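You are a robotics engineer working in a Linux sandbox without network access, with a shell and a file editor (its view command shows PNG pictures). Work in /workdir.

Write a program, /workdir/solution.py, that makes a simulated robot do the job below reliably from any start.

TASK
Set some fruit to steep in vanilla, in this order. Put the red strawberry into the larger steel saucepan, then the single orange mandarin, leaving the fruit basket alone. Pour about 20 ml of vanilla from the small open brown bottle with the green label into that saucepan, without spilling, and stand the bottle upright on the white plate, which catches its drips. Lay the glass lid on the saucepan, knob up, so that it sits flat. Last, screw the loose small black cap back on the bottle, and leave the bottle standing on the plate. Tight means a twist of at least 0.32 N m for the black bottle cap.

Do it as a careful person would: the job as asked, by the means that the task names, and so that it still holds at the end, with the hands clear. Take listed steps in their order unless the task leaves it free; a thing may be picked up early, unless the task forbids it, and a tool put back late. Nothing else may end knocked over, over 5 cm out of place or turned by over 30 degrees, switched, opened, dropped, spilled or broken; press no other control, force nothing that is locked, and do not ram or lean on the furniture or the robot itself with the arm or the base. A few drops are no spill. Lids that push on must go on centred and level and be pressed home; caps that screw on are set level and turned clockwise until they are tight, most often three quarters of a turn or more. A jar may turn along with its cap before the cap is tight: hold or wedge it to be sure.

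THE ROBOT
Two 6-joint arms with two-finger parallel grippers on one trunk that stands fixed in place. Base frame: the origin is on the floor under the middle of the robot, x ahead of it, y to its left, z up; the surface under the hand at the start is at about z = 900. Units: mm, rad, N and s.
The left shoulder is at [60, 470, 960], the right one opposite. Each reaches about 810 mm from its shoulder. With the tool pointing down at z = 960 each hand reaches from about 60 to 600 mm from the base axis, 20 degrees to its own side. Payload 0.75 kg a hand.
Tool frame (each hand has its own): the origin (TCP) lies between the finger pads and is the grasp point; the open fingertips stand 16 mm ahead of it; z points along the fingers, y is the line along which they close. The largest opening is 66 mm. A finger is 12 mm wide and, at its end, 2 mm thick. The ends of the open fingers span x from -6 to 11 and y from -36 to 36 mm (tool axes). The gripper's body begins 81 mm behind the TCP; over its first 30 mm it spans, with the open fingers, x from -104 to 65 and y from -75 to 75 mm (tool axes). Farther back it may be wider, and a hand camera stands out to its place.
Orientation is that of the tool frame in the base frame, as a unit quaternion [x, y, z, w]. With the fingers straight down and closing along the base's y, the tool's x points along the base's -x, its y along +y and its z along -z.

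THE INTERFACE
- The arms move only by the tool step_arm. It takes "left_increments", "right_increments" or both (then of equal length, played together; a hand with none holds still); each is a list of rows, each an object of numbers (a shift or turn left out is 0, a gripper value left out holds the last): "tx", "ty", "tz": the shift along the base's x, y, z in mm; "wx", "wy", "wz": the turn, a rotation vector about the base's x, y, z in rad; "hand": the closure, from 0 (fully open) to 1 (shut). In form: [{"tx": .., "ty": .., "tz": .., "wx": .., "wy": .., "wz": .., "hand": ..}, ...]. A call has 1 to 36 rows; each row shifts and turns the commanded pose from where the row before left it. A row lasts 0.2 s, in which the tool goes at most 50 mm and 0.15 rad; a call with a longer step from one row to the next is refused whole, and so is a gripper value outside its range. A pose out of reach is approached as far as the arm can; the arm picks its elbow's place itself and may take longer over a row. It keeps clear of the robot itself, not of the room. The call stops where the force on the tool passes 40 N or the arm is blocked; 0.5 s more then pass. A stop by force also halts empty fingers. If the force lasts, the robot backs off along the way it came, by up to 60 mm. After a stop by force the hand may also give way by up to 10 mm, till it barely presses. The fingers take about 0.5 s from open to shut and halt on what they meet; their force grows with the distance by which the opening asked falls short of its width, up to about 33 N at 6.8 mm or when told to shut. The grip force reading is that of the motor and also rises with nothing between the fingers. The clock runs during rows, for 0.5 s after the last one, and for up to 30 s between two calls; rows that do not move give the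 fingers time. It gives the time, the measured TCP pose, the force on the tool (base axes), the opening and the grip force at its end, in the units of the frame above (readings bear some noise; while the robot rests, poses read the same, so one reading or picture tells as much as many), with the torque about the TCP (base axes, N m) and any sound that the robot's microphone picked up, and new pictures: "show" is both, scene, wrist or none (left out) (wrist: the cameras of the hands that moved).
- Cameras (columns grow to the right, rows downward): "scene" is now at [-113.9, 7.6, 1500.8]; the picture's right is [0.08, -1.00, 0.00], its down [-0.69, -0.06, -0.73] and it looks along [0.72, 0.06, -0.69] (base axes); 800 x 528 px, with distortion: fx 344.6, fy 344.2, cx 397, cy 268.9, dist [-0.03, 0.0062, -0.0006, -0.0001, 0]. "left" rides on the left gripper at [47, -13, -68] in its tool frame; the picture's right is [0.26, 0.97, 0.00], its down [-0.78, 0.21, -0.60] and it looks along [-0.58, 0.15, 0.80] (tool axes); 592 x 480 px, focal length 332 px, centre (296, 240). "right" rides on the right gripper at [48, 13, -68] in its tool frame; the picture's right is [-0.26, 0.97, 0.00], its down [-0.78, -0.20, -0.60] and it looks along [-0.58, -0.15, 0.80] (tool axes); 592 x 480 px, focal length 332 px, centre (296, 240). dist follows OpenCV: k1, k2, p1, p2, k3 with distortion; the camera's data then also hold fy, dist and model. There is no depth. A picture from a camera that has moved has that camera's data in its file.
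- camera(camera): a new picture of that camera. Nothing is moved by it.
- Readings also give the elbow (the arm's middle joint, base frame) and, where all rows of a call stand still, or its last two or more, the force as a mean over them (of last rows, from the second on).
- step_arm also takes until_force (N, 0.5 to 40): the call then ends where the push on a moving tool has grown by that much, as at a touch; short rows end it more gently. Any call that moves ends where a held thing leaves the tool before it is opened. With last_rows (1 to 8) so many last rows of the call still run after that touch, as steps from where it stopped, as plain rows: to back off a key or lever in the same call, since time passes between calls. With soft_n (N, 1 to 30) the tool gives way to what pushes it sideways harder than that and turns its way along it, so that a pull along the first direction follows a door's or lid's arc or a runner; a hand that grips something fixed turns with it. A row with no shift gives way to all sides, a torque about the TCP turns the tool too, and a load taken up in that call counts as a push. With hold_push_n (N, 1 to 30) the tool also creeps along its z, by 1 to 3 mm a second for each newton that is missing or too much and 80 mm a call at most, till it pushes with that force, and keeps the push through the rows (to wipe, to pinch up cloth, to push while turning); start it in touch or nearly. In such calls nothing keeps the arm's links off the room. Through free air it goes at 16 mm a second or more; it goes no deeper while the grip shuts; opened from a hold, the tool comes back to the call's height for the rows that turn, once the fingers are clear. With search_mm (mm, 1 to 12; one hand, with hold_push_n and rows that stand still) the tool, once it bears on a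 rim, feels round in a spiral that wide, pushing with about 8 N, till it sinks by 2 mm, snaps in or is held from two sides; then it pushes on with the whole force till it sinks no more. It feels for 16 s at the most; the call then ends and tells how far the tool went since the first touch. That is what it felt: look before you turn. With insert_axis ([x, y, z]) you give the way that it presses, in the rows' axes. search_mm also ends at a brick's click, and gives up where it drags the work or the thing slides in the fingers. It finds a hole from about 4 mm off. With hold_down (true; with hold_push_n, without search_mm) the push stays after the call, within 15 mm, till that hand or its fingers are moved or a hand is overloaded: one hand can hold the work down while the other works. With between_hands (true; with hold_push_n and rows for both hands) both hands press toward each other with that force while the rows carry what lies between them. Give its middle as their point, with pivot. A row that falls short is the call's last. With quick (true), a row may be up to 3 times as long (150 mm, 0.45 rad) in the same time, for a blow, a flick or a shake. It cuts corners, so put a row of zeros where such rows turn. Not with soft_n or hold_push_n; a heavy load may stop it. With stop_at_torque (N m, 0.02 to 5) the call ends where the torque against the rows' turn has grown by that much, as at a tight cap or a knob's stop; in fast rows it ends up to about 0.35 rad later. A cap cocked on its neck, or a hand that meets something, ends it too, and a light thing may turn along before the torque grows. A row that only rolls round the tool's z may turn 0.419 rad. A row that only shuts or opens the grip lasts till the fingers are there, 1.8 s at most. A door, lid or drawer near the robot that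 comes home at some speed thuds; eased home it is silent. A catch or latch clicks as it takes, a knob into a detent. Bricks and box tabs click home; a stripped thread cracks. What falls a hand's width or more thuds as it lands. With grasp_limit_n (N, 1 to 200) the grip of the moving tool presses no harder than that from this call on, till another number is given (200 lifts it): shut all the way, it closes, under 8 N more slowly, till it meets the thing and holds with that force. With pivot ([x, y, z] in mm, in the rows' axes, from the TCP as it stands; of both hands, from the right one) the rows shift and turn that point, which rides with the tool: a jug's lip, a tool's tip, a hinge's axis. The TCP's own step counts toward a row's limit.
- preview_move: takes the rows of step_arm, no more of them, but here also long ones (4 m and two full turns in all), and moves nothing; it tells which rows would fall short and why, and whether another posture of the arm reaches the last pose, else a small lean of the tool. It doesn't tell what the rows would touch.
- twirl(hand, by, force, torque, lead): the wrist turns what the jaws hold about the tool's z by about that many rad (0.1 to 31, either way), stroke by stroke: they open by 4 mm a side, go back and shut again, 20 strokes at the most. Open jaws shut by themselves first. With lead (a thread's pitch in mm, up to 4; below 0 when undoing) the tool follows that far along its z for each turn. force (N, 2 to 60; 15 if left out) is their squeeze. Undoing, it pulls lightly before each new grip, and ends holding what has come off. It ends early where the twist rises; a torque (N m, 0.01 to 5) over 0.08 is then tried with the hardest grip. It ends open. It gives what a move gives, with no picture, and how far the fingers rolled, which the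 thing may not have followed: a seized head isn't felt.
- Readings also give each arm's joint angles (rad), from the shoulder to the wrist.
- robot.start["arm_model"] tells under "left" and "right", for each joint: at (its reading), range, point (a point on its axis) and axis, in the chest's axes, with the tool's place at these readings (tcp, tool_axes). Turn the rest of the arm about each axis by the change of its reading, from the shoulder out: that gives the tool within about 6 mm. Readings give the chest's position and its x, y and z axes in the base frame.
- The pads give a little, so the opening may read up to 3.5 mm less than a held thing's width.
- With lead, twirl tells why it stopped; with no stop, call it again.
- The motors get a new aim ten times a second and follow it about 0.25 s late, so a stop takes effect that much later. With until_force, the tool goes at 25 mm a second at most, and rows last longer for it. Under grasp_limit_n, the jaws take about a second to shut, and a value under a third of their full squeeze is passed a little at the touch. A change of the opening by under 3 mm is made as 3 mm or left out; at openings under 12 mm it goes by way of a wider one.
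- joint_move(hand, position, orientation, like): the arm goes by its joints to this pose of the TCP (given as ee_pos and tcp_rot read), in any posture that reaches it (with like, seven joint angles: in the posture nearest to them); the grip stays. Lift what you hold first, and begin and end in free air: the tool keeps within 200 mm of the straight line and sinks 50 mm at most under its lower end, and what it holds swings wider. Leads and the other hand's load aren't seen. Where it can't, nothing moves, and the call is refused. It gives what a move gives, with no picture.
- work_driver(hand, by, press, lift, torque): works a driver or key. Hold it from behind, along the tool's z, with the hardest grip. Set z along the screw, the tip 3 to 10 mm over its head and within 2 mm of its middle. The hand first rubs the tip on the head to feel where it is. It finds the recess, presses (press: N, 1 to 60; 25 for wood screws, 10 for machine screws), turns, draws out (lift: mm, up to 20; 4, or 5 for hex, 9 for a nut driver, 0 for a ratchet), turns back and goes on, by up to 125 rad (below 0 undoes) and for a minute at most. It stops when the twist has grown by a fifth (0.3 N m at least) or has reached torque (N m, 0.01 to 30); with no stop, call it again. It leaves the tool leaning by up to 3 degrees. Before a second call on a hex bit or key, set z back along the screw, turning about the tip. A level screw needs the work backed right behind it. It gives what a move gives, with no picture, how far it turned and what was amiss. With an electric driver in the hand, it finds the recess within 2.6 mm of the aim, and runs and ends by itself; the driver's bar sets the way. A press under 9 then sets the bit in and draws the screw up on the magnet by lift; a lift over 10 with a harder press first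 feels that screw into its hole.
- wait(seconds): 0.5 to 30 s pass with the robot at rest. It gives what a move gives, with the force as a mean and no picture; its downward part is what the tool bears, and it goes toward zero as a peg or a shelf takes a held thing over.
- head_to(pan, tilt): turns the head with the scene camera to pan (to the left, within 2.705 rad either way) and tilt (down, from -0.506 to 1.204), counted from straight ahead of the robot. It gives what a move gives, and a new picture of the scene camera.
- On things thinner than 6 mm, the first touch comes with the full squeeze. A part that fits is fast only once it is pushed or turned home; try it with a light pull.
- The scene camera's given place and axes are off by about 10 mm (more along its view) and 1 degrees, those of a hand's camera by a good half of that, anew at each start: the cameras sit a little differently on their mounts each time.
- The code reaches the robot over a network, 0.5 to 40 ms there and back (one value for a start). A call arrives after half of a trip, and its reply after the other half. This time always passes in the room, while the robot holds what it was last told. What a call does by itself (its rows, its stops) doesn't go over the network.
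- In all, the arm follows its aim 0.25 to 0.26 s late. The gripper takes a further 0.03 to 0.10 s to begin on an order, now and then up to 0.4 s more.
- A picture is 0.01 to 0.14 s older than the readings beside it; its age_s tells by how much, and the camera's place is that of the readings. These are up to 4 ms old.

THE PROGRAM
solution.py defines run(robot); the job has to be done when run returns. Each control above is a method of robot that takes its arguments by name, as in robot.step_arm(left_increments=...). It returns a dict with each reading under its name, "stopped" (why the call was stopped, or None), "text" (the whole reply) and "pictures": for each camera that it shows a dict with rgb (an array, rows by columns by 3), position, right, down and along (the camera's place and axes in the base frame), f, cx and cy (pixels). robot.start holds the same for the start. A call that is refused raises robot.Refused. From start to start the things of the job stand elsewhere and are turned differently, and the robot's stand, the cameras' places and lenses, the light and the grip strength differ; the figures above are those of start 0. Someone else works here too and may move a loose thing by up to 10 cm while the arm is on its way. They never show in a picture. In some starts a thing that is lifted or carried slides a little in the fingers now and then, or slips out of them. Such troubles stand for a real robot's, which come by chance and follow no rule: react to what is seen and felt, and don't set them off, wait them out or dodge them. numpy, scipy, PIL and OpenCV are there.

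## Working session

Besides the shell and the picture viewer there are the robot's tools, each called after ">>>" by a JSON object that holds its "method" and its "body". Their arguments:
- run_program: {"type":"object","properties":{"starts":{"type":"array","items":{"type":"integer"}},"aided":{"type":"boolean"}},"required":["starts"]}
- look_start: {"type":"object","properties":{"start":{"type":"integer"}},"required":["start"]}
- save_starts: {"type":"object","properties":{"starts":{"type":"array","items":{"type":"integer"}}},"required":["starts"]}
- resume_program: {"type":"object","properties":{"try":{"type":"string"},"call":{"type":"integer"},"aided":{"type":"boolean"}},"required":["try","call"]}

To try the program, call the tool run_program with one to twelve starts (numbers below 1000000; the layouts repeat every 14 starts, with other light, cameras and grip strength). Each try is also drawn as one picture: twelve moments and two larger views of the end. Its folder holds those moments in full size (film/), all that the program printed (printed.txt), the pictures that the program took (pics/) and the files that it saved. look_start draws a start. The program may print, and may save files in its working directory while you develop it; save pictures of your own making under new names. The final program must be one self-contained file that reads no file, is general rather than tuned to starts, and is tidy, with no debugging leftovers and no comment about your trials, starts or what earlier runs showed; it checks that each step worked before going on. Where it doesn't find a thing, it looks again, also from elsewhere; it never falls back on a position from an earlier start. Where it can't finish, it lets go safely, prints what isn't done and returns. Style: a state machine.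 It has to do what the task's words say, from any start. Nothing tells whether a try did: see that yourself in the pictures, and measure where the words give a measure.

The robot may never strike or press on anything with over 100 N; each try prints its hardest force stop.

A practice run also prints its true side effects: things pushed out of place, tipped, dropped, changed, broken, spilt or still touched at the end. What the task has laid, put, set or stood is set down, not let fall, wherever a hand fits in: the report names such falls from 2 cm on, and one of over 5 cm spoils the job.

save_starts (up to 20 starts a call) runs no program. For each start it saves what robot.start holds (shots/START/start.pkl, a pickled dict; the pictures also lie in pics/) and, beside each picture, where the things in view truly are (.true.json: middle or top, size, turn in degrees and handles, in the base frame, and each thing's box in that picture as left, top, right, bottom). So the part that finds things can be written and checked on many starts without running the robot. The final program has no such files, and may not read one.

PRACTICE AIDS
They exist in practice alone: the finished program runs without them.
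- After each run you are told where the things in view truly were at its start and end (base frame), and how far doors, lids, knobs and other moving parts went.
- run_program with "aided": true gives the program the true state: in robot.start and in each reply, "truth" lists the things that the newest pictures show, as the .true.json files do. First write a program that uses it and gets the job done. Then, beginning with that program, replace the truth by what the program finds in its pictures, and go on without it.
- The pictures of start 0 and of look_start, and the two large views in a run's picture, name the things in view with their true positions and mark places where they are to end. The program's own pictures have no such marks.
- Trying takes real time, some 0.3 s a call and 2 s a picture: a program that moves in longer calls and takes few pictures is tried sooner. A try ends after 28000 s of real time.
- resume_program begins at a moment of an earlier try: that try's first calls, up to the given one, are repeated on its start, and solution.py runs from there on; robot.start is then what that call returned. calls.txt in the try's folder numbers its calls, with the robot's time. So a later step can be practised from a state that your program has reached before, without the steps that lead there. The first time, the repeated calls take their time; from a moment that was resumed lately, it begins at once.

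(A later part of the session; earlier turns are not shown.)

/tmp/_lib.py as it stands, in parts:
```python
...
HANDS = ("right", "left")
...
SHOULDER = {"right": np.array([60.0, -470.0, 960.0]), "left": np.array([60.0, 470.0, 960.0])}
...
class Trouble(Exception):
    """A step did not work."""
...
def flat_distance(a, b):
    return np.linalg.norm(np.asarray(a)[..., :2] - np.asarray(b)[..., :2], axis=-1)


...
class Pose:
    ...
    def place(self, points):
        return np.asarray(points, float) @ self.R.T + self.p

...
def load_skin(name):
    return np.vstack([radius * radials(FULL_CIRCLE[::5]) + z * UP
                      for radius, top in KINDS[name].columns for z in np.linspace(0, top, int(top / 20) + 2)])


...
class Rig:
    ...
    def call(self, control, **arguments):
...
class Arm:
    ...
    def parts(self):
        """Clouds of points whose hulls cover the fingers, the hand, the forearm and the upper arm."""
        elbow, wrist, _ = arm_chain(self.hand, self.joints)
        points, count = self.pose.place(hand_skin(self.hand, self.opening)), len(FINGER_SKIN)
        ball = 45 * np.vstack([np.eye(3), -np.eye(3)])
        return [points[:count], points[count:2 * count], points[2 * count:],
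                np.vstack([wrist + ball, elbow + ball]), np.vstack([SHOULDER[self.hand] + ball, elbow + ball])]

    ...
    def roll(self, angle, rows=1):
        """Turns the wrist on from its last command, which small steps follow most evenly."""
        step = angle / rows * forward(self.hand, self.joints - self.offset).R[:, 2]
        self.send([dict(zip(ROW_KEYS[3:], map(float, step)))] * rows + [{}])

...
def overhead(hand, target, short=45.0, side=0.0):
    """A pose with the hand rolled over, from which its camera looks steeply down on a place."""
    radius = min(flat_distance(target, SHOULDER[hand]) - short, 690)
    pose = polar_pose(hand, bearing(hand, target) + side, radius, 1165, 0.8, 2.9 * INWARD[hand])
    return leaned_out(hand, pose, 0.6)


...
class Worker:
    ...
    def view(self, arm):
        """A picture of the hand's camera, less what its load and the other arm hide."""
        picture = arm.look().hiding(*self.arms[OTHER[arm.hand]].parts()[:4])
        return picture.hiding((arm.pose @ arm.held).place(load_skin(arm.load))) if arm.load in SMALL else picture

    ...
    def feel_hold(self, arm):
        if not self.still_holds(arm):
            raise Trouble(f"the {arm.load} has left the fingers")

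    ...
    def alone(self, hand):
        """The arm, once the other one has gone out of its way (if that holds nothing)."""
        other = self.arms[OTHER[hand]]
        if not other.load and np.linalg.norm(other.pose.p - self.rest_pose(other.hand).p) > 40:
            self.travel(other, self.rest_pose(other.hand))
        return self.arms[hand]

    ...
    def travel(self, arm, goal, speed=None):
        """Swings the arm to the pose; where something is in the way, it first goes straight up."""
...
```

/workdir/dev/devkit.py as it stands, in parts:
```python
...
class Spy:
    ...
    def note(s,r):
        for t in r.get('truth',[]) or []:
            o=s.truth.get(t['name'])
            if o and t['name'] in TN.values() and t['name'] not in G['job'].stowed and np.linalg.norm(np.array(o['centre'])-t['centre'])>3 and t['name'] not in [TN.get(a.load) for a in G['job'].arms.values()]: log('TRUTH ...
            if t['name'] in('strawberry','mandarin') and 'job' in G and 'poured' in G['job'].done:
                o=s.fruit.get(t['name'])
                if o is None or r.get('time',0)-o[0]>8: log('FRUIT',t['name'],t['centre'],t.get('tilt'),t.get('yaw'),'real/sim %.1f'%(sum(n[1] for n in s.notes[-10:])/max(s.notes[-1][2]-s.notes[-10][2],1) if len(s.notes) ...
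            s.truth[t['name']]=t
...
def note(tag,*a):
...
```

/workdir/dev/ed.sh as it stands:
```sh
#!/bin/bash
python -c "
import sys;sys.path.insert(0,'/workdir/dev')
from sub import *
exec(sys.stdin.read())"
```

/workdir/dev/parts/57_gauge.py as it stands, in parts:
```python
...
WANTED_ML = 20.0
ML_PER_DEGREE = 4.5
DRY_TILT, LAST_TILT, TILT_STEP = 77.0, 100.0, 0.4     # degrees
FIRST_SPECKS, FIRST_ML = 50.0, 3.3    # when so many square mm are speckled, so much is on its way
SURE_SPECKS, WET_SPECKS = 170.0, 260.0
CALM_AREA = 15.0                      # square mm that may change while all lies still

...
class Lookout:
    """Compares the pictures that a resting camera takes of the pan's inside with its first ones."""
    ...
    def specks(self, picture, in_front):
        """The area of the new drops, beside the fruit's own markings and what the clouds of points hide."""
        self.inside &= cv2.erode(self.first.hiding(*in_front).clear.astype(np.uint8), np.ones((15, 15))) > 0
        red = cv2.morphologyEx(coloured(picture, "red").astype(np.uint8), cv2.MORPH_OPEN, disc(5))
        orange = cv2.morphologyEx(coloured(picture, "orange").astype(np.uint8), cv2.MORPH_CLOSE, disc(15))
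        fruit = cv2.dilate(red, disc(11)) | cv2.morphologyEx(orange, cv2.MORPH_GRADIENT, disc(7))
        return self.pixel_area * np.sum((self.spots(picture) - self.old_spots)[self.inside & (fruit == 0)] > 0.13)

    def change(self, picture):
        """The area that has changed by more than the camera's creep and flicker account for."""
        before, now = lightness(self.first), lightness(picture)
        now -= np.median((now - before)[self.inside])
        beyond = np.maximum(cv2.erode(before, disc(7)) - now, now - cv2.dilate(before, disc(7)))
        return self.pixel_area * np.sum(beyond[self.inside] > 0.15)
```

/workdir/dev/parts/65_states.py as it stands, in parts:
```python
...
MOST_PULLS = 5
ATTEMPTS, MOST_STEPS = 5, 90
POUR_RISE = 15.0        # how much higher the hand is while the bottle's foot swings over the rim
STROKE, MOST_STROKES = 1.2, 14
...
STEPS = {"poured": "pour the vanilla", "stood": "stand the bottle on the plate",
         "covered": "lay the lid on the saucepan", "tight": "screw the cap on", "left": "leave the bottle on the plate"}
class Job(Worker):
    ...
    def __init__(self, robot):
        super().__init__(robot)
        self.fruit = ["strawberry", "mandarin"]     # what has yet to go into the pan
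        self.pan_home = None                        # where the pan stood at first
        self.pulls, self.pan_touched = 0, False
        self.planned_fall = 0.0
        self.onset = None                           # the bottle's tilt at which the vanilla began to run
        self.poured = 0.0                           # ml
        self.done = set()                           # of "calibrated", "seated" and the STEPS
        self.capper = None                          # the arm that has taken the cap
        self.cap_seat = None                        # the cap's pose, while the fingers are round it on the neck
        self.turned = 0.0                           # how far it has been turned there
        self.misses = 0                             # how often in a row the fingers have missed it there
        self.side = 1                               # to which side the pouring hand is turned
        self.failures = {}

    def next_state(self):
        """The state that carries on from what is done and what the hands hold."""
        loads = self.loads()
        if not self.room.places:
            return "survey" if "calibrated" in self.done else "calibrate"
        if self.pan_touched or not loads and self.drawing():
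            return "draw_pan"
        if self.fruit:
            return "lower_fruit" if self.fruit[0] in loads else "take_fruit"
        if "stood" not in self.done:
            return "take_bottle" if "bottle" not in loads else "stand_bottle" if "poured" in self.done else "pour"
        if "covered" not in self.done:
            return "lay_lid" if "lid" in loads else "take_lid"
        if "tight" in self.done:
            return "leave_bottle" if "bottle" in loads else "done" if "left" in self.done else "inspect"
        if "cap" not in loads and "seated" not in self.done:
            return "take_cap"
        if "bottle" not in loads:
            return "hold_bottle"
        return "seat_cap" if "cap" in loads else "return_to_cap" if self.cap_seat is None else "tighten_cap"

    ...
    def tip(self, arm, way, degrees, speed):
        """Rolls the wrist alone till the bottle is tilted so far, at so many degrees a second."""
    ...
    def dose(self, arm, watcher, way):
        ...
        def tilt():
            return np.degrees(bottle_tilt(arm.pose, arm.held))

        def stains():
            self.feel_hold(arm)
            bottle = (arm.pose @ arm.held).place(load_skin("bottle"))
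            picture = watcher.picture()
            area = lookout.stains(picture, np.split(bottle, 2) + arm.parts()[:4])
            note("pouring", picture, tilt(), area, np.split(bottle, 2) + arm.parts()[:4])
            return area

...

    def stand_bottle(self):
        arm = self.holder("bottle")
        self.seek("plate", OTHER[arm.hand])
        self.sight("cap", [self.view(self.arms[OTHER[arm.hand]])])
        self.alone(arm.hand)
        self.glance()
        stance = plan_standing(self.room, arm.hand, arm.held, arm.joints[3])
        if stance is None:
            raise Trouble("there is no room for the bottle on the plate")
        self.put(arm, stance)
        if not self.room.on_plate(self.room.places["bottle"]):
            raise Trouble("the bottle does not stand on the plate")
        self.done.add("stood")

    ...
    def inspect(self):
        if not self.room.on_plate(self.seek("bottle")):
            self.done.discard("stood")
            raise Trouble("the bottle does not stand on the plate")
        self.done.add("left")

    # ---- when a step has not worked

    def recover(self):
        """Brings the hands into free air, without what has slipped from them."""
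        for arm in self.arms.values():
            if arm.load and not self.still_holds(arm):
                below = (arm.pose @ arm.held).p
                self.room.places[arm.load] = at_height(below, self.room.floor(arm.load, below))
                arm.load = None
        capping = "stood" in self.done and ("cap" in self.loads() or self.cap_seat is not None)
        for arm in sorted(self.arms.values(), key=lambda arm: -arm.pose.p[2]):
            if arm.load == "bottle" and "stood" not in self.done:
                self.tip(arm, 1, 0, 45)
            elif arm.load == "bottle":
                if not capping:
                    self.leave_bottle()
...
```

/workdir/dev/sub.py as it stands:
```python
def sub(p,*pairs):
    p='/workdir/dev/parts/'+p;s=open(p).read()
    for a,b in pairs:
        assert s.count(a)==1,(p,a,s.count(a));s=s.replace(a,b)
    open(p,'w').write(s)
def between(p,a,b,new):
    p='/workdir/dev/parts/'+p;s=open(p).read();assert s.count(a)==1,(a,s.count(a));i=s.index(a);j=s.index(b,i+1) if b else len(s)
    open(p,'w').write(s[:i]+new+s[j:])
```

```bash
cd /workdir/dev; ./ed.sh <<'E'
sub('57_gauge.py',("CALM_AREA = 15.0 ","CALM_AREA = 60.0 "))
between('65_states.py',"        def stains():","    def stand_bottle",'''        def specks():
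            self.feel_hold(arm)
            bottle = (arm.pose @ arm.held).place(load_skin("bottle"))
            picture = watcher.picture()
            area = lookout.specks(picture, np.split(bottle, 2) + arm.parts()[:4])
            note("pouring", picture, tilt(), area, np.split(bottle, 2) + arm.parts()[:4])
            return area

        self.tip(arm, way, DRY_TILT - 5, 18)
        dry = [self.view(watcher)]
        for _ in range(2):
            arm.roll(way * np.radians(DRY_TILT - tilt()) * len(dry) / 2, 3)
            dry.append(watcher.picture())
        lookout, seen = Lookout(dry, self.room.places["pan"]), []
        note("dry", dry, self.room.places["pan"])
        while self.onset is None:
            if tilt() > LAST_TILT or len(seen) > 2 * (LAST_TILT - DRY_TILT) / TILT_STEP:
                raise Trouble("no vanilla comes from the bottle")
            arm.roll(way * np.radians(TILT_STEP))
            seen.append((tilt(), specks()))
            if seen[-1][1] > SURE_SPECKS:
                self.onset = next(angle for angle, area in seen[-3:] if area > FIRST_SPECKS)
        last = self.onset + (WANTED_ML - FIRST_ML) / ML_PER_DEGREE
        for _ in range(8):
            if tilt() > last - 0.15:
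                break
            arm.roll(way * np.radians(max(0.8 * (last - tilt()), 0.2)), int(3 * (last - tilt())) + 1)
        areas = []
        for _ in range(2):
            self.rig.call("wait", seconds=2)
            areas.append(specks())
        if seen and max(areas) < WET_SPECKS:
            self.onset = None
            raise Trouble("too little vanilla shows in the pan")
        self.poured = FIRST_ML + ML_PER_DEGREE * (tilt() - self.onset)
        self.done.add("poured")

''')
sub('65_states.py',
('''            return "leave_bottle" if "bottle" in loads else "done" if "left" in self.done else "inspect"
''','''            if "bottle" in loads:
                return "leave_bottle"
            return "inspect" if "left" not in self.done else "done" if "calm" in self.done else "await_calm"
'''),
('''        self.done.add("left")
''','''        self.done.add("left")

    def await_calm(self):
        """Watches through the lid till the fruit, which the vanilla may have set adrift, lies still."""
        pan = self.room.places["pan"]
        arm = self.alone(min(HANDS, key=lambda hand: flat_distance(pan, SHOULDER[hand])))
        self.travel(arm, overhead(arm.hand, pan))
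        self.rig.call("wait", seconds=2)
        picture, changes = self.view(arm), []
        while len(changes) < MOST_WAITS and (len(changes) < 2 or max(changes[-2:]) > CALM_AREA):
            lookout = Lookout([picture], pan)
            self.rig.call("wait", seconds=3)
            picture = arm.picture()
            changes.append(lookout.change(picture))
            note("calm", changes[-1])
        self.done.add("calm")
'''),
('''ATTEMPTS, MOST_STEPS = 5, 90
''','''ATTEMPTS, MOST_STEPS, MOST_WAITS = 5, 90, 70
'''),
('# of "calibrated", "seated" and the STEPS','# of "calibrated", "seated", "calm" and the STEPS'))
E
cat sub.py; cat parts/30_map.py; grep -n "tones" parts/*
```

```text
def sub(p,*pairs):
    p='/workdir/dev/parts/'+p;s=open(p).read()
    for a,b in pairs:
        assert s.count(a)==1,(p,a,s.count(a));s=s.replace(a,b)
    open(p,'w').write(s)
def between(p,a,b,new):
    p='/workdir/dev/parts/'+p;s=open(p).read();assert s.count(a)==1,(a,s.count(a));i=s.index(a);j=s.index(b,i+1) if b else len(s)
    open(p,'w').write(s[:i]+new+s[j:])
# ----------------------------------------------------------------------------------------------
# The speckles of the counter as a map, which tells where a hand camera truly is
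# ----------------------------------------------------------------------------------------------

MAP_LOW, MAP_HIGH = np.array([200.0, -800.0]), np.array([950.0, 850.0])
POSE_SPREAD = np.array([5.0, 5.0, 5.0, 0.04, 0.04, 0.04])


class Speckles:
    """Features of the counter: places, directions, descriptors and how blurred each was seen."""

    def __init__(self, xy=np.zeros((0, 2)), angle=(), look=np.zeros((0, 128), np.float32), blur=()):
        self.xy, self.angle, self.look, self.blur = xy, np.array(angle), look, np.array(blur)

    def __getitem__(self, index):
        return Speckles(self.xy[index], self.angle[index], self.look[index], self.blur[index])

    def __add__(self, other):
        return Speckles(np.r_[self.xy, other.xy], np.r_[self.angle, other.angle],
                        np.r_[self.look, other.look], np.r_[self.blur, other.blur])

    def points(self):
        return np.c_[self.xy, np.full(len(self.xy), COUNTER)]


def pixel_footprint(picture, points):
    """How many mm of the counter one pixel covers at these points, in the worse direction."""
    offset = points - picture.pose.p
    depth = offset @ picture.pose.R[:, 2]
    size = depth / picture.f * np.linalg.norm(offset, axis=-1) / max(picture.pose.p[2] - COUNTER, 1)
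    return np.where(depth > 10, size, np.inf)


def find_speckles(picture):
    """SIFT features of the picture laid flat on the counter at 1 mm a pixel."""
    grid = np.mgrid[MAP_LOW[0]:MAP_HIGH[0]:10, MAP_LOW[1]:MAP_HIGH[1]:10, COUNTER:COUNTER + 1]
    grid = grid.reshape(3, -1).T
    grid = grid[(pixel_footprint(picture, grid) < 2.2) & picture.shows(picture.project(grid))]
    if len(grid) < 15:
        return Speckles()
    low = grid[:, :2].min(0) - 10
    size = (grid[:, :2].max(0) + 10 - low).astype(int)
    fine = picture.from_above(picture.grey, COUNTER, low - 1 / 3, 3 * size, 1 / 3)
    flat = np.log(cv2.resize(fine, tuple(size), interpolation=cv2.INTER_AREA) + 20)
    rows, columns = np.indices(flat.shape)
    points = np.stack([columns + low[0], rows + low[1], np.full(flat.shape, COUNTER)], -1)
    valid = picture.from_above(picture.clear.astype(np.float32), COUNTER, low, size, 1.0) > 0.99
    valid = (valid & (pixel_footprint(picture, points) < 2.2)).astype(np.float32)
    mean = cv2.GaussianBlur(flat * valid, (0, 0), 6) / (cv2.GaussianBlur(valid, (0, 0), 6) + 1e-6)
    detail = cv2.GaussianBlur((flat - mean) * valid, (0, 0), 0.7)
    contrast = 30 / max(1.48 * np.median(np.abs(detail[valid > 0])), 0.02)
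    image = np.clip(detail * contrast + 100, 0, 255).astype(np.uint8)
    sift = cv2.SIFT_create(3500, contrastThreshold=0.025, enable_precise_upscale=True)
    keys, looks = sift.detectAndCompute(image, cv2.erode(valid.astype(np.uint8), np.ones((9, 9))))
    if looks is None:
        return Speckles()
    found = Speckles(np.array([k.pt for k in keys]) + low, [k.angle for k in keys], looks)
    found.blur = pixel_footprint(picture, found.points())
    return found


def match_speckles(a, b, gate):
    """Index pairs of features that look alike and agree on one distortion of the counter."""
    first, second = [], []
    if len(a.xy) and len(b.xy):
        cells = np.floor(a.xy / 60).astype(int)
        for cell in np.unique(cells, axis=0):
            i = np.flatnonzero(np.all(cells == cell, 1))
            j = np.flatnonzero(np.all(np.abs(b.xy - (cell + 0.5) * 60) < 30 + gate, 1))
            if len(j) < 2:
                continue
            unlike = 2 * 512.0**2 - 2 * a.look[i] @ b.look[j].T
            unlike[np.abs((a.angle[i, None] - b.angle[j] + 180) % 360 - 180) > 25] = 1e7
            best = j[unlike.argmin(1)]
            elsewhere = flat_distance(b.xy[best, None], b.xy[j]) > 2
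            good = unlike.min(1) < np.minimum(0.62 * np.where(elsewhere, unlike, 1e7).min(1), 260**2)
            first.extend(i[good])
            second.extend(best[good])
    first, second = np.array(first, int), np.array(second, int)
    if len(first) >= 12:
        warp, agree = cv2.findHomography(a.xy[first], b.xy[second], cv2.USAC_MAGSAC, 1.0)
        if warp is not None and agree.sum() >= 12:
            return first[agree.ravel() > 0], second[agree.ravel() > 0]
    return first[:0], second[:0]


def counter_jacobian(picture, points):
    """How the counter points that pixels look at move when the camera's pose is nudged."""
    arm = points - picture.pose.p
    moves = np.zeros((len(points), 3, 6))
    moves[:, :, :3] = np.eye(3)
    moves[:, :, 3:] = np.cross(np.eye(3), arm[:, None]).transpose(0, 2, 1)
    return moves[:, :2] - (arm[:, :2] / arm[:, 2:])[:, :, None] * moves[:, 2:]


class CounterMap:
    def __init__(self, pictures):
        """Adjusts the poses of overlapping pictures till they agree on the counter."""
        guesses = [picture.pose for picture in pictures]
        for gate in (70, 6):
            found = [find_speckles(picture) for picture in pictures]
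            pixels = [picture.project(own.points()) for picture, own in zip(pictures, found)]
            links = []
            for a in range(len(pictures)):
                for b in range(a):
                    i, j = match_speckles(found[a], found[b], gate)
                    if len(i):
                        noise = 0.1 + 0.15 * np.hypot(found[a].blur[i], found[b].blur[j])
                        links.append((a, b, pixels[a][i], pixels[b][j], noise))
            self.adjust(pictures, guesses, links)
        self.speckles = Speckles()
        for index, (picture, own, uv) in enumerate(zip(pictures, found, pixels)):
            picture.located = sum(len(link[4]) for link in links if index in link[:2]) > 60
            if picture.located:
                own.xy = picture.on_level(uv)[:, :2]
                self.speckles += own

    @staticmethod
    def adjust(pictures, guesses, links):
        for tolerance in (100, 100, 20, 8, 3, 2, 2, 2):
            weight = np.tile(POSE_SPREAD**-2, len(pictures))
            normal = np.diag(weight)
            pull = weight * np.concatenate([p.pose.step_to(g) for p, g in zip(pictures, guesses)])
            for a, b, uv_a, uv_b, noise in links:
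                at_a, at_b = pictures[a].on_level(uv_a), pictures[b].on_level(uv_b)
                gap = (at_b - at_a)[:, :2] / noise[:, None]
                J = np.concatenate([counter_jacobian(pictures[a], at_a),
                                    -counter_jacobian(pictures[b], at_b)], 2) / noise[:, None, None]
                # Gaps count relative to the cameras' height, or the map would gain by shrinking.
                height = pictures[a].pose.p[2] + pictures[b].pose.p[2] - 2 * COUNTER
                J[:, :, [2, 8]] += gap[:, :, None] / height
                trust = 1 / (1 + (gap**2).sum(1) / tolerance**2)
                index = np.r_[6 * a:6 * a + 6, 6 * b:6 * b + 6]
                normal[np.ix_(index, index)] += np.einsum("n,nij,nik->jk", trust, J, J)
                pull[index] += np.einsum("n,nij,ni->j", trust, J, gap)
            for picture, step in zip(pictures, np.linalg.solve(normal, pull).reshape(-1, 6)):
                picture.pose = picture.pose.nudged(step)

    def rescale(self, pictures, factor):
        """Grows the map, and the pictures' poses with it, about its middle."""
        middle = at_height(self.speckles.xy.mean(0), COUNTER)
        self.speckles.xy = middle[:2] + factor * (self.speckles.xy - middle[:2])
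        for picture in pictures:
            picture.pose = Pose(middle + factor * (picture.pose.p - middle), picture.pose.R)

    def locate(self, picture):
        """Corrects the picture's guessed pose; what it shows for the first time joins the map."""
        guess = picture.pose
        own = find_speckles(picture)
        uv = picture.project(own.points())
        i, j = match_speckles(own, self.speckles, 40)
        if not len(i):
            return
        noise = 0.1 + 0.15 * np.hypot(own.blur[i], self.speckles.blur[j])
        for tolerance in (100, 100, 10, 3, 2, 2):
            points = picture.on_level(uv[i])
            gap = (self.speckles.xy[j] - points[:, :2]) / noise[:, None]
            J = counter_jacobian(picture, points) / noise[:, None, None]
            trust = 1 / (1 + (gap**2).sum(1) / tolerance**2)
            normal = np.diag(POSE_SPREAD**-2) + np.einsum("n,nij,nik->jk", trust, J, J)
            pull = picture.pose.step_to(guess) / POSE_SPREAD**2 + np.einsum("n,nij,ni->j", trust, J, gap)
            picture.pose = picture.pose.nudged(np.linalg.solve(normal, pull))
        picture.spread = np.sqrt(np.diag(np.linalg.inv(normal)))
        picture.matches = len(i)
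        picture.located = (np.sum(trust > 0.4) >= 12 and np.all(picture.spread < POSE_SPREAD / 5)
                           and np.all(np.abs(guess.step_to(picture.pose)) < 4 * POSE_SPREAD))
        if not picture.located:
            picture.pose = guess
        elif np.all(picture.spread < POSE_SPREAD / 40):
            own.xy = picture.on_level(uv)[:, :2]
            self.speckles += own[cKDTree(own.xy[i]).query(own.xy)[0] > 8]


parts/20_pictures.py:40:        self.located, self.tones = False, {}
parts/40_things.py:26:    if name not in picture.tones:
parts/40_things.py:28:        picture.tones[name] = {"bright": lambda: [np.sqrt(r + g + b) / 14],
parts/40_things.py:32:    return picture.tones[name]
```

>>> {"method": "run_program", "body": {"starts": [29,35,37,38,39,40], "aided": true}}

```text
start 29: the program ran to its end; ended at 569 s after 397 calls; force stops 0; side effects: none; picture: runs/049_start29/film.png
truly, at the start (base frame, mm): strawberry middle [339.0, -162.0, 922.0], turned 32.0 degrees; saucepan middle [714.0, 128.0, 949.0], turned -7.0 degrees; mandarin middle [580.0, 300.0, 923.0], turned -90.0 degrees; vanilla extract bottle middle [408.0, -121.0, 962.0], turned 107.0 degrees; side plate middle [373.0, 76.0, 910.0], turned 176.0 degrees; saucepan lid middle [399.0, 334.0, 929.0], turned 1.0 degrees; black bottle cap middle [321.0, 80.0, 914.0], turned 176.0 degrees
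truly, at the end (base frame, mm): strawberry middle [601.0, 182.0, 920.0], turned -71.0 degrees; saucepan middle [715.0, 128.0, 949.0], turned -7.0 degrees; mandarin middle [667.0, 135.0, 935.0], turned -63.0 degrees; vanilla extract bottle middle [371.0, 77.0, 968.0], turned 123.0 degrees; side plate middle [373.0, 76.0, 910.0], turned 176.0 degrees; saucepan lid middle [633.0, 138.0, 1015.0], turned -77.0 degrees; silicone spatula middle [430.0, 600.0, 906.0], turned -90.0 degrees; black bottle cap middle [371.0, 77.0, 1025.0], turned -45.0 degrees; ramekin middle [650.0, -310.0, 923.0], turned -90.0 degrees; top baking drawer middle [495.0, 465.0, 756.0], slid to 0.0 (shut 0.0, open 380.0); measuring cup middle [704.0, 353.0, 928.0], turned -125.0 degrees
truly, parts that move: top baking drawer slides from 0 (shut) to 380 (open) mm: 0 at the start, 0 to 0 on the way, 0 at the end; dial turns from 0 (shut) to 355 (open) degrees: 0 at the start, 0 to 0 on the way, 0 at the end; hob power key slides from 0 (shut) to 2 (open) mm: -0 at the start, -0 to -0 on the way, -0 at the end; second baking drawer slides from 0 (shut) to 380 (open) mm: 0 at the start, 0 to 0 on the way, 0 at the end
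Done, with about 21 ml poured.
sim 569 s, real 1317 s

start 35: the program ran to its end; ended at 588 s after 401 calls; force stops 1, the hardest at 40 N; side effects: mandarin was let fall 3 cm into its place; picture: runs/049_start35/film.png
truly, at the start (base frame, mm): strawberry middle [330.0, -232.0, 922.0], turned 114.0 degrees; saucepan middle [698.0, 15.0, 949.0], turned -1.0 degrees; mandarin middle [556.0, 245.0, 923.0], turned 94.0 degrees; vanilla extract bottle middle [470.0, -316.0, 962.0], turned 145.0 degrees; side plate middle [377.0, -18.0, 910.0], turned 177.0 degrees; saucepan lid middle [400.0, 228.0, 929.0], turned -4.0 degrees; silicone spatula middle [430.0, 500.0, 906.0], turned -90.0 degrees; hob power key middle [644.0, 505.0, 903.0], slid to -0.0 (shut 0.0, open 2.0); ramekin middle [650.0, -410.0, 923.0], turned -90.0 degrees; hob plus key middle [644.0, 542.0, 903.0], slid to -0.0 (shut 0.0, open 2.0); hob minus key middle [644.0, 570.0, 903.0], slid to -0.0 (shut 0.0, open 2.0); back right ring key middle [644.0, 607.0, 903.0], slid to -0.0 (shut 0.0, open 2.0)
truly, at the end (base frame, mm): strawberry middle [588.0, 80.0, 921.0], turned 18.0 degrees; saucepan middle [657.0, 23.0, 949.0], turned -7.0 degrees; mandarin middle [543.0, 39.0, 936.0], turned 93.0 degrees; vanilla extract bottle middle [375.0, -22.0, 968.0], turned 165.0 degrees; side plate middle [377.0, -20.0, 910.0], turned 179.0 degrees; saucepan lid middle [574.0, 32.0, 1015.0], turned 86.0 degrees; silicone spatula middle [430.0, 500.0, 906.0], turned -90.0 degrees; ramekin middle [650.0, -410.0, 923.0], turned -90.0 degrees; hob power key middle [644.0, 505.0, 903.0], slid to -0.0 (shut 0.0, open 2.0); hob plus key middle [644.0, 542.0, 903.0], slid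 to -0.0 (shut 0.0, open 2.0); hob minus key middle [644.0, 570.0, 903.0], slid to -0.0 (shut 0.0, open 2.0); black bottle cap middle [375.0, -22.0, 1025.0], turned -166.0 degrees; back right ring key middle [644.0, 607.0, 903.0], slid to -0.0 (shut 0.0, open 2.0); top baking drawer middle [495.0, 365.0, 756.0], slid to 0.0 (shut 0.0, open 380.0); whisk middle [730.0, -290.0, 927.0], turned 3.0 degrees
truly, parts that move: hob power key slides from 0 (shut) to 2 (open) mm: -0 at the start, -0 to -0 on the way, -0 at the end; hob plus key slides from 0 (shut) to 2 (open) mm: -0 at the start, -0 to -0 on the way, -0 at the end; hob minus key slides from 0 (shut) to 2 (open) mm: -0 at the start, -0 to -0 on the way, -0 at the end; back right ring key slides from 0 (shut) to 2 (open) mm: -0 at the start, -0 to -0 on the way, -0 at the end; top baking drawer slides from 0 (shut) to 380 (open) mm: 0 at the start, 0 to 0 on the way, 0 at the end; dial turns from 0 (shut) to 355 (open) degrees: 0 at the start, 0 to 0 on the way, 0 at the end; back left ring key slides from 0 (shut) to 2 (open) mm: -0 at the start, -0 to -0 on the way, -0 at the end; front right ring key slides from 0 (shut) to 2 (open) mm: -0 at the start, -0 to -0 on the way, -0 at the end
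Done, with about 20 ml poured.
sim 588 s, real 999 s

start 37: the program ran to its end; ended at 662 s after 423 calls; force stops 22, the hardest at 40 N; side effects: none; picture: runs/049_start37/film.png
truly, at the start (base frame, mm): strawberry middle [294.0, -306.0, 922.0], turned -5.0 degrees; saucepan middle [693.0, -20.0, 949.0], turned 0.0 degrees; mandarin middle [563.0, 222.0, 923.0], turned 161.0 degrees; vanilla extract bottle middle [545.0, -209.0, 962.0], turned -132.0 degrees; side plate middle [395.0, -60.0, 910.0], turned -90.0 degrees; saucepan lid middle [362.0, 186.0, 929.0], turned -171.0 degrees; black bottle cap middle [395.0, -112.0, 914.0], turned -90.0 degrees; silicone spatula middle [430.0, 450.0, 906.0], turned -90.0 degrees
truly, at the end (base frame, mm): saucepan middle [674.0, -57.0, 949.0], turned -2.0 degrees; vanilla extract bottle middle [399.0, -57.0, 968.0], turned -123.0 degrees; side plate middle [398.0, -59.0, 910.0], turned -87.0 degrees; saucepan lid middle [591.0, -54.0, 1015.0], turned 163.0 degrees; silicone spatula middle [430.0, 450.0, 906.0], turned -90.0 degrees; ramekin middle [650.0, -460.0, 923.0], turned -90.0 degrees; black bottle cap middle [399.0, -57.0, 1025.0], turned 176.0 degrees; top baking drawer middle [495.0, 315.0, 756.0], slid to 0.0 (shut 0.0, open 380.0); whisk middle [730.0, -340.0, 927.0], turned 3.0 degrees
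truly, parts that move: hob power key slides from 0 (shut) to 2 (open) mm: -0 at the start, -0 to -0 on the way, -0 at the end; hob plus key slides from 0 (shut) to 2 (open) mm: -0 at the start, -0 to -0 on the way, -0 at the end; hob minus key slides from 0 (shut) to 2 (open) mm: -0 at the start, -0 to -0 on the way, -0 at the end; top baking drawer slides from 0 (shut) to 380 (open) mm: 0 at the start, 0 to 0 on the way, 0 at the end; dial turns from 0 (shut) to 355 (open) degrees: 0 at the start, 0 to 0 on the way, 0 at the end; back right ring key slides from 0 (shut) to 2 (open) mm: -0 at the start, -0 to -0 on the way, -0 at the end; front right ring key slides from 0 (shut) to 2 (open) mm: -0 at the start, -0 to -0 on the way, -0 at the end; second baking drawer slides from 0 (shut) to 380 (open) mm: 0 at the start, 0 to 0 on the way, 0 at the end
draw_pan: the pan is not where it was
Done, with about 20 ml poured.
sim 662 s, real 1899 s

start 38: the program ran to its end; ended at 591 s after 384 calls; force stops 0; side effects: none; picture: runs/049_start38/film.png
truly, at the start (base frame, mm): strawberry middle [452.0, -222.0, 922.0], turned 25.0 degrees; saucepan middle [693.0, 30.0, 949.0], turned 0.0 degrees; mandarin middle [560.0, 188.0, 923.0], turned 16.0 degrees; vanilla extract bottle middle [529.0, -199.0, 962.0], turned 172.0 degrees; side plate middle [395.0, -10.0, 910.0], turned -90.0 degrees; saucepan lid middle [365.0, 228.0, 929.0], turned 87.0 degrees; silicone spatula middle [430.0, 500.0, 906.0], turned -90.0 degrees; ramekin middle [650.0, -410.0, 923.0], turned -90.0 degrees; hob power key middle [644.0, 505.0, 903.0], slid to -0.0 (shut 0.0, open 2.0); hob plus key middle [644.0, 542.0, 903.0], slid to -0.0 (shut 0.0, open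 2.0); hob minus key middle [644.0, 570.0, 903.0], slid to -0.0 (shut 0.0, open 2.0)
truly, at the end (base frame, mm): strawberry middle [632.0, 45.0, 921.0], turned -70.0 degrees; saucepan middle [657.0, 36.0, 949.0], turned -10.0 degrees; mandarin middle [598.0, 7.0, 935.0], turned 16.0 degrees; vanilla extract bottle middle [394.0, -11.0, 968.0], turned -166.0 degrees; side plate middle [395.0, -10.0, 910.0], turned -90.0 degrees; saucepan lid middle [576.0, 51.0, 1016.0], turned 172.0 degrees; silicone spatula middle [430.0, 500.0, 906.0], turned -90.0 degrees; ramekin middle [650.0, -410.0, 923.0], turned -90.0 degrees; hob power key middle [644.0, 505.0, 903.0], slid to -0.0 (shut 0.0, open 2.0); hob plus key middle [644.0, 542.0, 903.0], slid to -0.0 (shut 0.0, open 2.0); hob minus key middle [644.0, 570.0, 903.0], slid to -0.0 (shut 0.0, open 2.0); black bottle cap middle [394.0, -11.0, 1025.0], turned -98.0 degrees; back right ring key middle [644.0, 607.0, 903.0], slid to -0.0 (shut 0.0, open 2.0); whisk middle [730.0, -290.0, 927.0], turned 3.0 degrees; top baking drawer middle [495.0, 365.0, 756.0], slid to 0.0 (shut 0.0, open 380.0); front right ring key middle [644.0, 633.0, 903.0], slid to -0.0 (shut 0.0, open 2.0)
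truly, parts that move: hob power key slides from 0 (shut) to 2 (open) mm: -0 at the start, -0 to -0 on the way, -0 at the end; hob plus key slides from 0 (shut) to 2 (open) mm: -0 at the start, -0 to -0 on the way, -0 at the end; hob minus key slides from 0 (shut) to 2 (open) mm: -0 at the start, -0 to -0 on the way, -0 at the end; back right ring key slides from 0 (shut) to 2 (open) mm: -0 at the start, -0 to -0 on the way, -0 at the end; top baking drawer slides from 0 (shut) to 380 (open) mm: 0 at the start, 0 to 0 on the way, 0 at the end; front right ring key slides from 0 (shut) to 2 (open) mm: -0 at the start, -0 to -0 on the way, -0 at the end; back left ring key slides from 0 (shut) to 2 (open) mm: -0 at the start, -0 to -0 on the way, -0 at the end; dial turns from 0 (shut) to 355 (open) degrees: 0 at the start, 0 to 0 on the way, 0 at the end
Done, with about 20 ml poured.
sim 591 s, real 973 s

start 39: the program ran to its end; ended at 732 s after 509 calls; force stops 1, the hardest at 40 N; side effects: none; picture: runs/049_start39/film.png
truly, at the start (base frame, mm): strawberry middle [315.0, -209.0, 922.0], turned 55.0 degrees; saucepan middle [692.0, 95.0, 949.0], turned 3.0 degrees; mandarin middle [568.0, 267.0, 923.0], turned 99.0 degrees; vanilla extract bottle middle [443.0, -152.0, 962.0], turned 158.0 degrees; side plate middle [374.0, 5.0, 910.0], turned -178.0 degrees; saucepan lid middle [403.0, 299.0, 929.0], turned 174.0 degrees; silicone spatula middle [430.0, 550.0, 906.0], turned -90.0 degrees; hob power key middle [644.0, 555.0, 903.0], slid to -0.0 (shut 0.0, open 2.0); ramekin middle [650.0, -360.0, 923.0], turned -90.0 degrees; hob plus key middle [644.0, 592.0, 903.0], slid to -0.0 (shut 0.0, open 2.0)
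truly, at the end (base frame, mm): strawberry middle [569.0, 144.0, 921.0], turned 56.0 degrees; saucepan middle [678.0, 93.0, 949.0], turned -1.0 degrees; mandarin middle [631.0, 62.0, 927.0], turned -22.0 degrees; vanilla extract bottle middle [374.0, 5.0, 968.0], turned 135.0 degrees; side plate middle [374.0, 5.0, 910.0], turned -178.0 degrees; saucepan lid middle [595.0, 95.0, 1015.0], turned 148.0 degrees; silicone spatula middle [430.0, 550.0, 906.0], turned -90.0 degrees; ramekin middle [650.0, -360.0, 923.0], turned -90.0 degrees; top baking drawer middle [495.0, 415.0, 756.0], slid to 0.0 (shut 0.0, open 380.0); black bottle cap middle [374.0, 5.0, 1025.0], turned -141.0 degrees; measuring cup middle [704.0, 303.0, 928.0], turned -125.0 degrees
truly, parts that move: hob power key slides from 0 (shut) to 2 (open) mm: -0 at the start, -0 to -0 on the way, -0 at the end; hob plus key slides from 0 (shut) to 2 (open) mm: -0 at the start, -0 to -0 on the way, -0 at the end; top baking drawer slides from 0 (shut) to 380 (open) mm: 0 at the start, 0 to 0 on the way, 0 at the end; dial turns from 0 (shut) to 355 (open) degrees: 0 at the start, 0 to 0 on the way, 0 at the end; second baking drawer slides from 0 (shut) to 380 (open) mm: 0 at the start, 0 to 0 on the way, 0 at the end; hob minus key slides from 0 (shut) to 2 (open) mm: -0 at the start, -0 to -0 on the way, -0 at the end; back right ring key slides from 0 (shut) to 2 (open) mm: -0 at the start, -0 to -0 on the way, -0 at the end
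tighten_cap: the fingers have lost the cap
tighten_cap: the fingers have lost the cap
Done, with about 20 ml poured.
sim 732 s, real 2024 s

start 40: the program ran to its end; ended at 698 s after 497 calls; force stops 3, the hardest at 40 N; side effects: none; picture: runs/049_start40/film.png
truly, at the start (base frame, mm): strawberry middle [413.0, -210.0, 922.0], turned -156.0 degrees; saucepan middle [693.0, 30.0, 949.0], turned 0.0 degrees; mandarin middle [551.0, 203.0, 923.0], turned 80.0 degrees; vanilla extract bottle middle [480.0, -210.0, 962.0], turned 73.0 degrees; side plate middle [371.0, -1.0, 910.0], turned 94.0 degrees; saucepan lid middle [376.0, 243.0, 929.0], turned -4.0 degrees; silicone spatula middle [430.0, 500.0, 906.0], turned -90.0 degrees; hob power key middle [644.0, 505.0, 903.0], slid to -0.0 (shut 0.0, open 2.0); ramekin middle [650.0, -410.0, 923.0], turned -90.0 degrees; hob plus key middle [644.0, 542.0, 903.0], slid to -0.0 (shut 0.0, open 2.0); hob minus key middle [644.0, 570.0, 903.0], slid to -0.0 (shut 0.0, open 2.0); back right ring key middle [644.0, 607.0, 903.0], slid to -0.0 (shut 0.0, open 2.0)
truly, at the end (base frame, mm): strawberry middle [607.0, 45.0, 920.0], turned 158.0 degrees; saucepan middle [656.0, 37.0, 949.0], turned -13.0 degrees; mandarin middle [571.0, 9.0, 928.0], turned 107.0 degrees; vanilla extract bottle middle [368.0, 0.0, 968.0], turned 82.0 degrees; side plate middle [370.0, -1.0, 910.0], turned 95.0 degrees; saucepan lid middle [575.0, 55.0, 1015.0], turned 69.0 degrees; silicone spatula middle [430.0, 500.0, 906.0], turned -90.0 degrees; ramekin middle [650.0, -410.0, 923.0], turned -90.0 degrees; whisk middle [730.0, -290.0, 927.0], turned 3.0 degrees; black bottle cap middle [368.0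, 0.0, 1025.0], turned -53.0 degrees
truly, parts that move: hob power key slides from 0 (shut) to 2 (open) mm: -0 at the start, -0 to -0 on the way, -0 at the end; hob plus key slides from 0 (shut) to 2 (open) mm: -0 at the start, -0 to -0 on the way, -0 at the end; hob minus key slides from 0 (shut) to 2 (open) mm: -0 at the start, -0 to -0 on the way, -0 at the end; back right ring key slides from 0 (shut) to 2 (open) mm: -0 at the start, -0 to -0 on the way, -0 at the end; top baking drawer slides from 0 (shut) to 380 (open) mm: 0 at the start, 0 to 0 on the way, 0 at the end; dial turns from 0 (shut) to 355 (open) degrees: 0 at the start, 0 to 0 on the way, 0 at the end; front right ring key slides from 0 (shut) to 2 (open) mm: -0 at the start, -0 to -0 on the way, -0 at the end; second baking drawer slides from 0 (shut) to 380 (open) mm: 0 at the start, 0 to 0 on the way, 0 at the end
Done, with about 20 ml poured.
sim 698 s, real 1281 s
```

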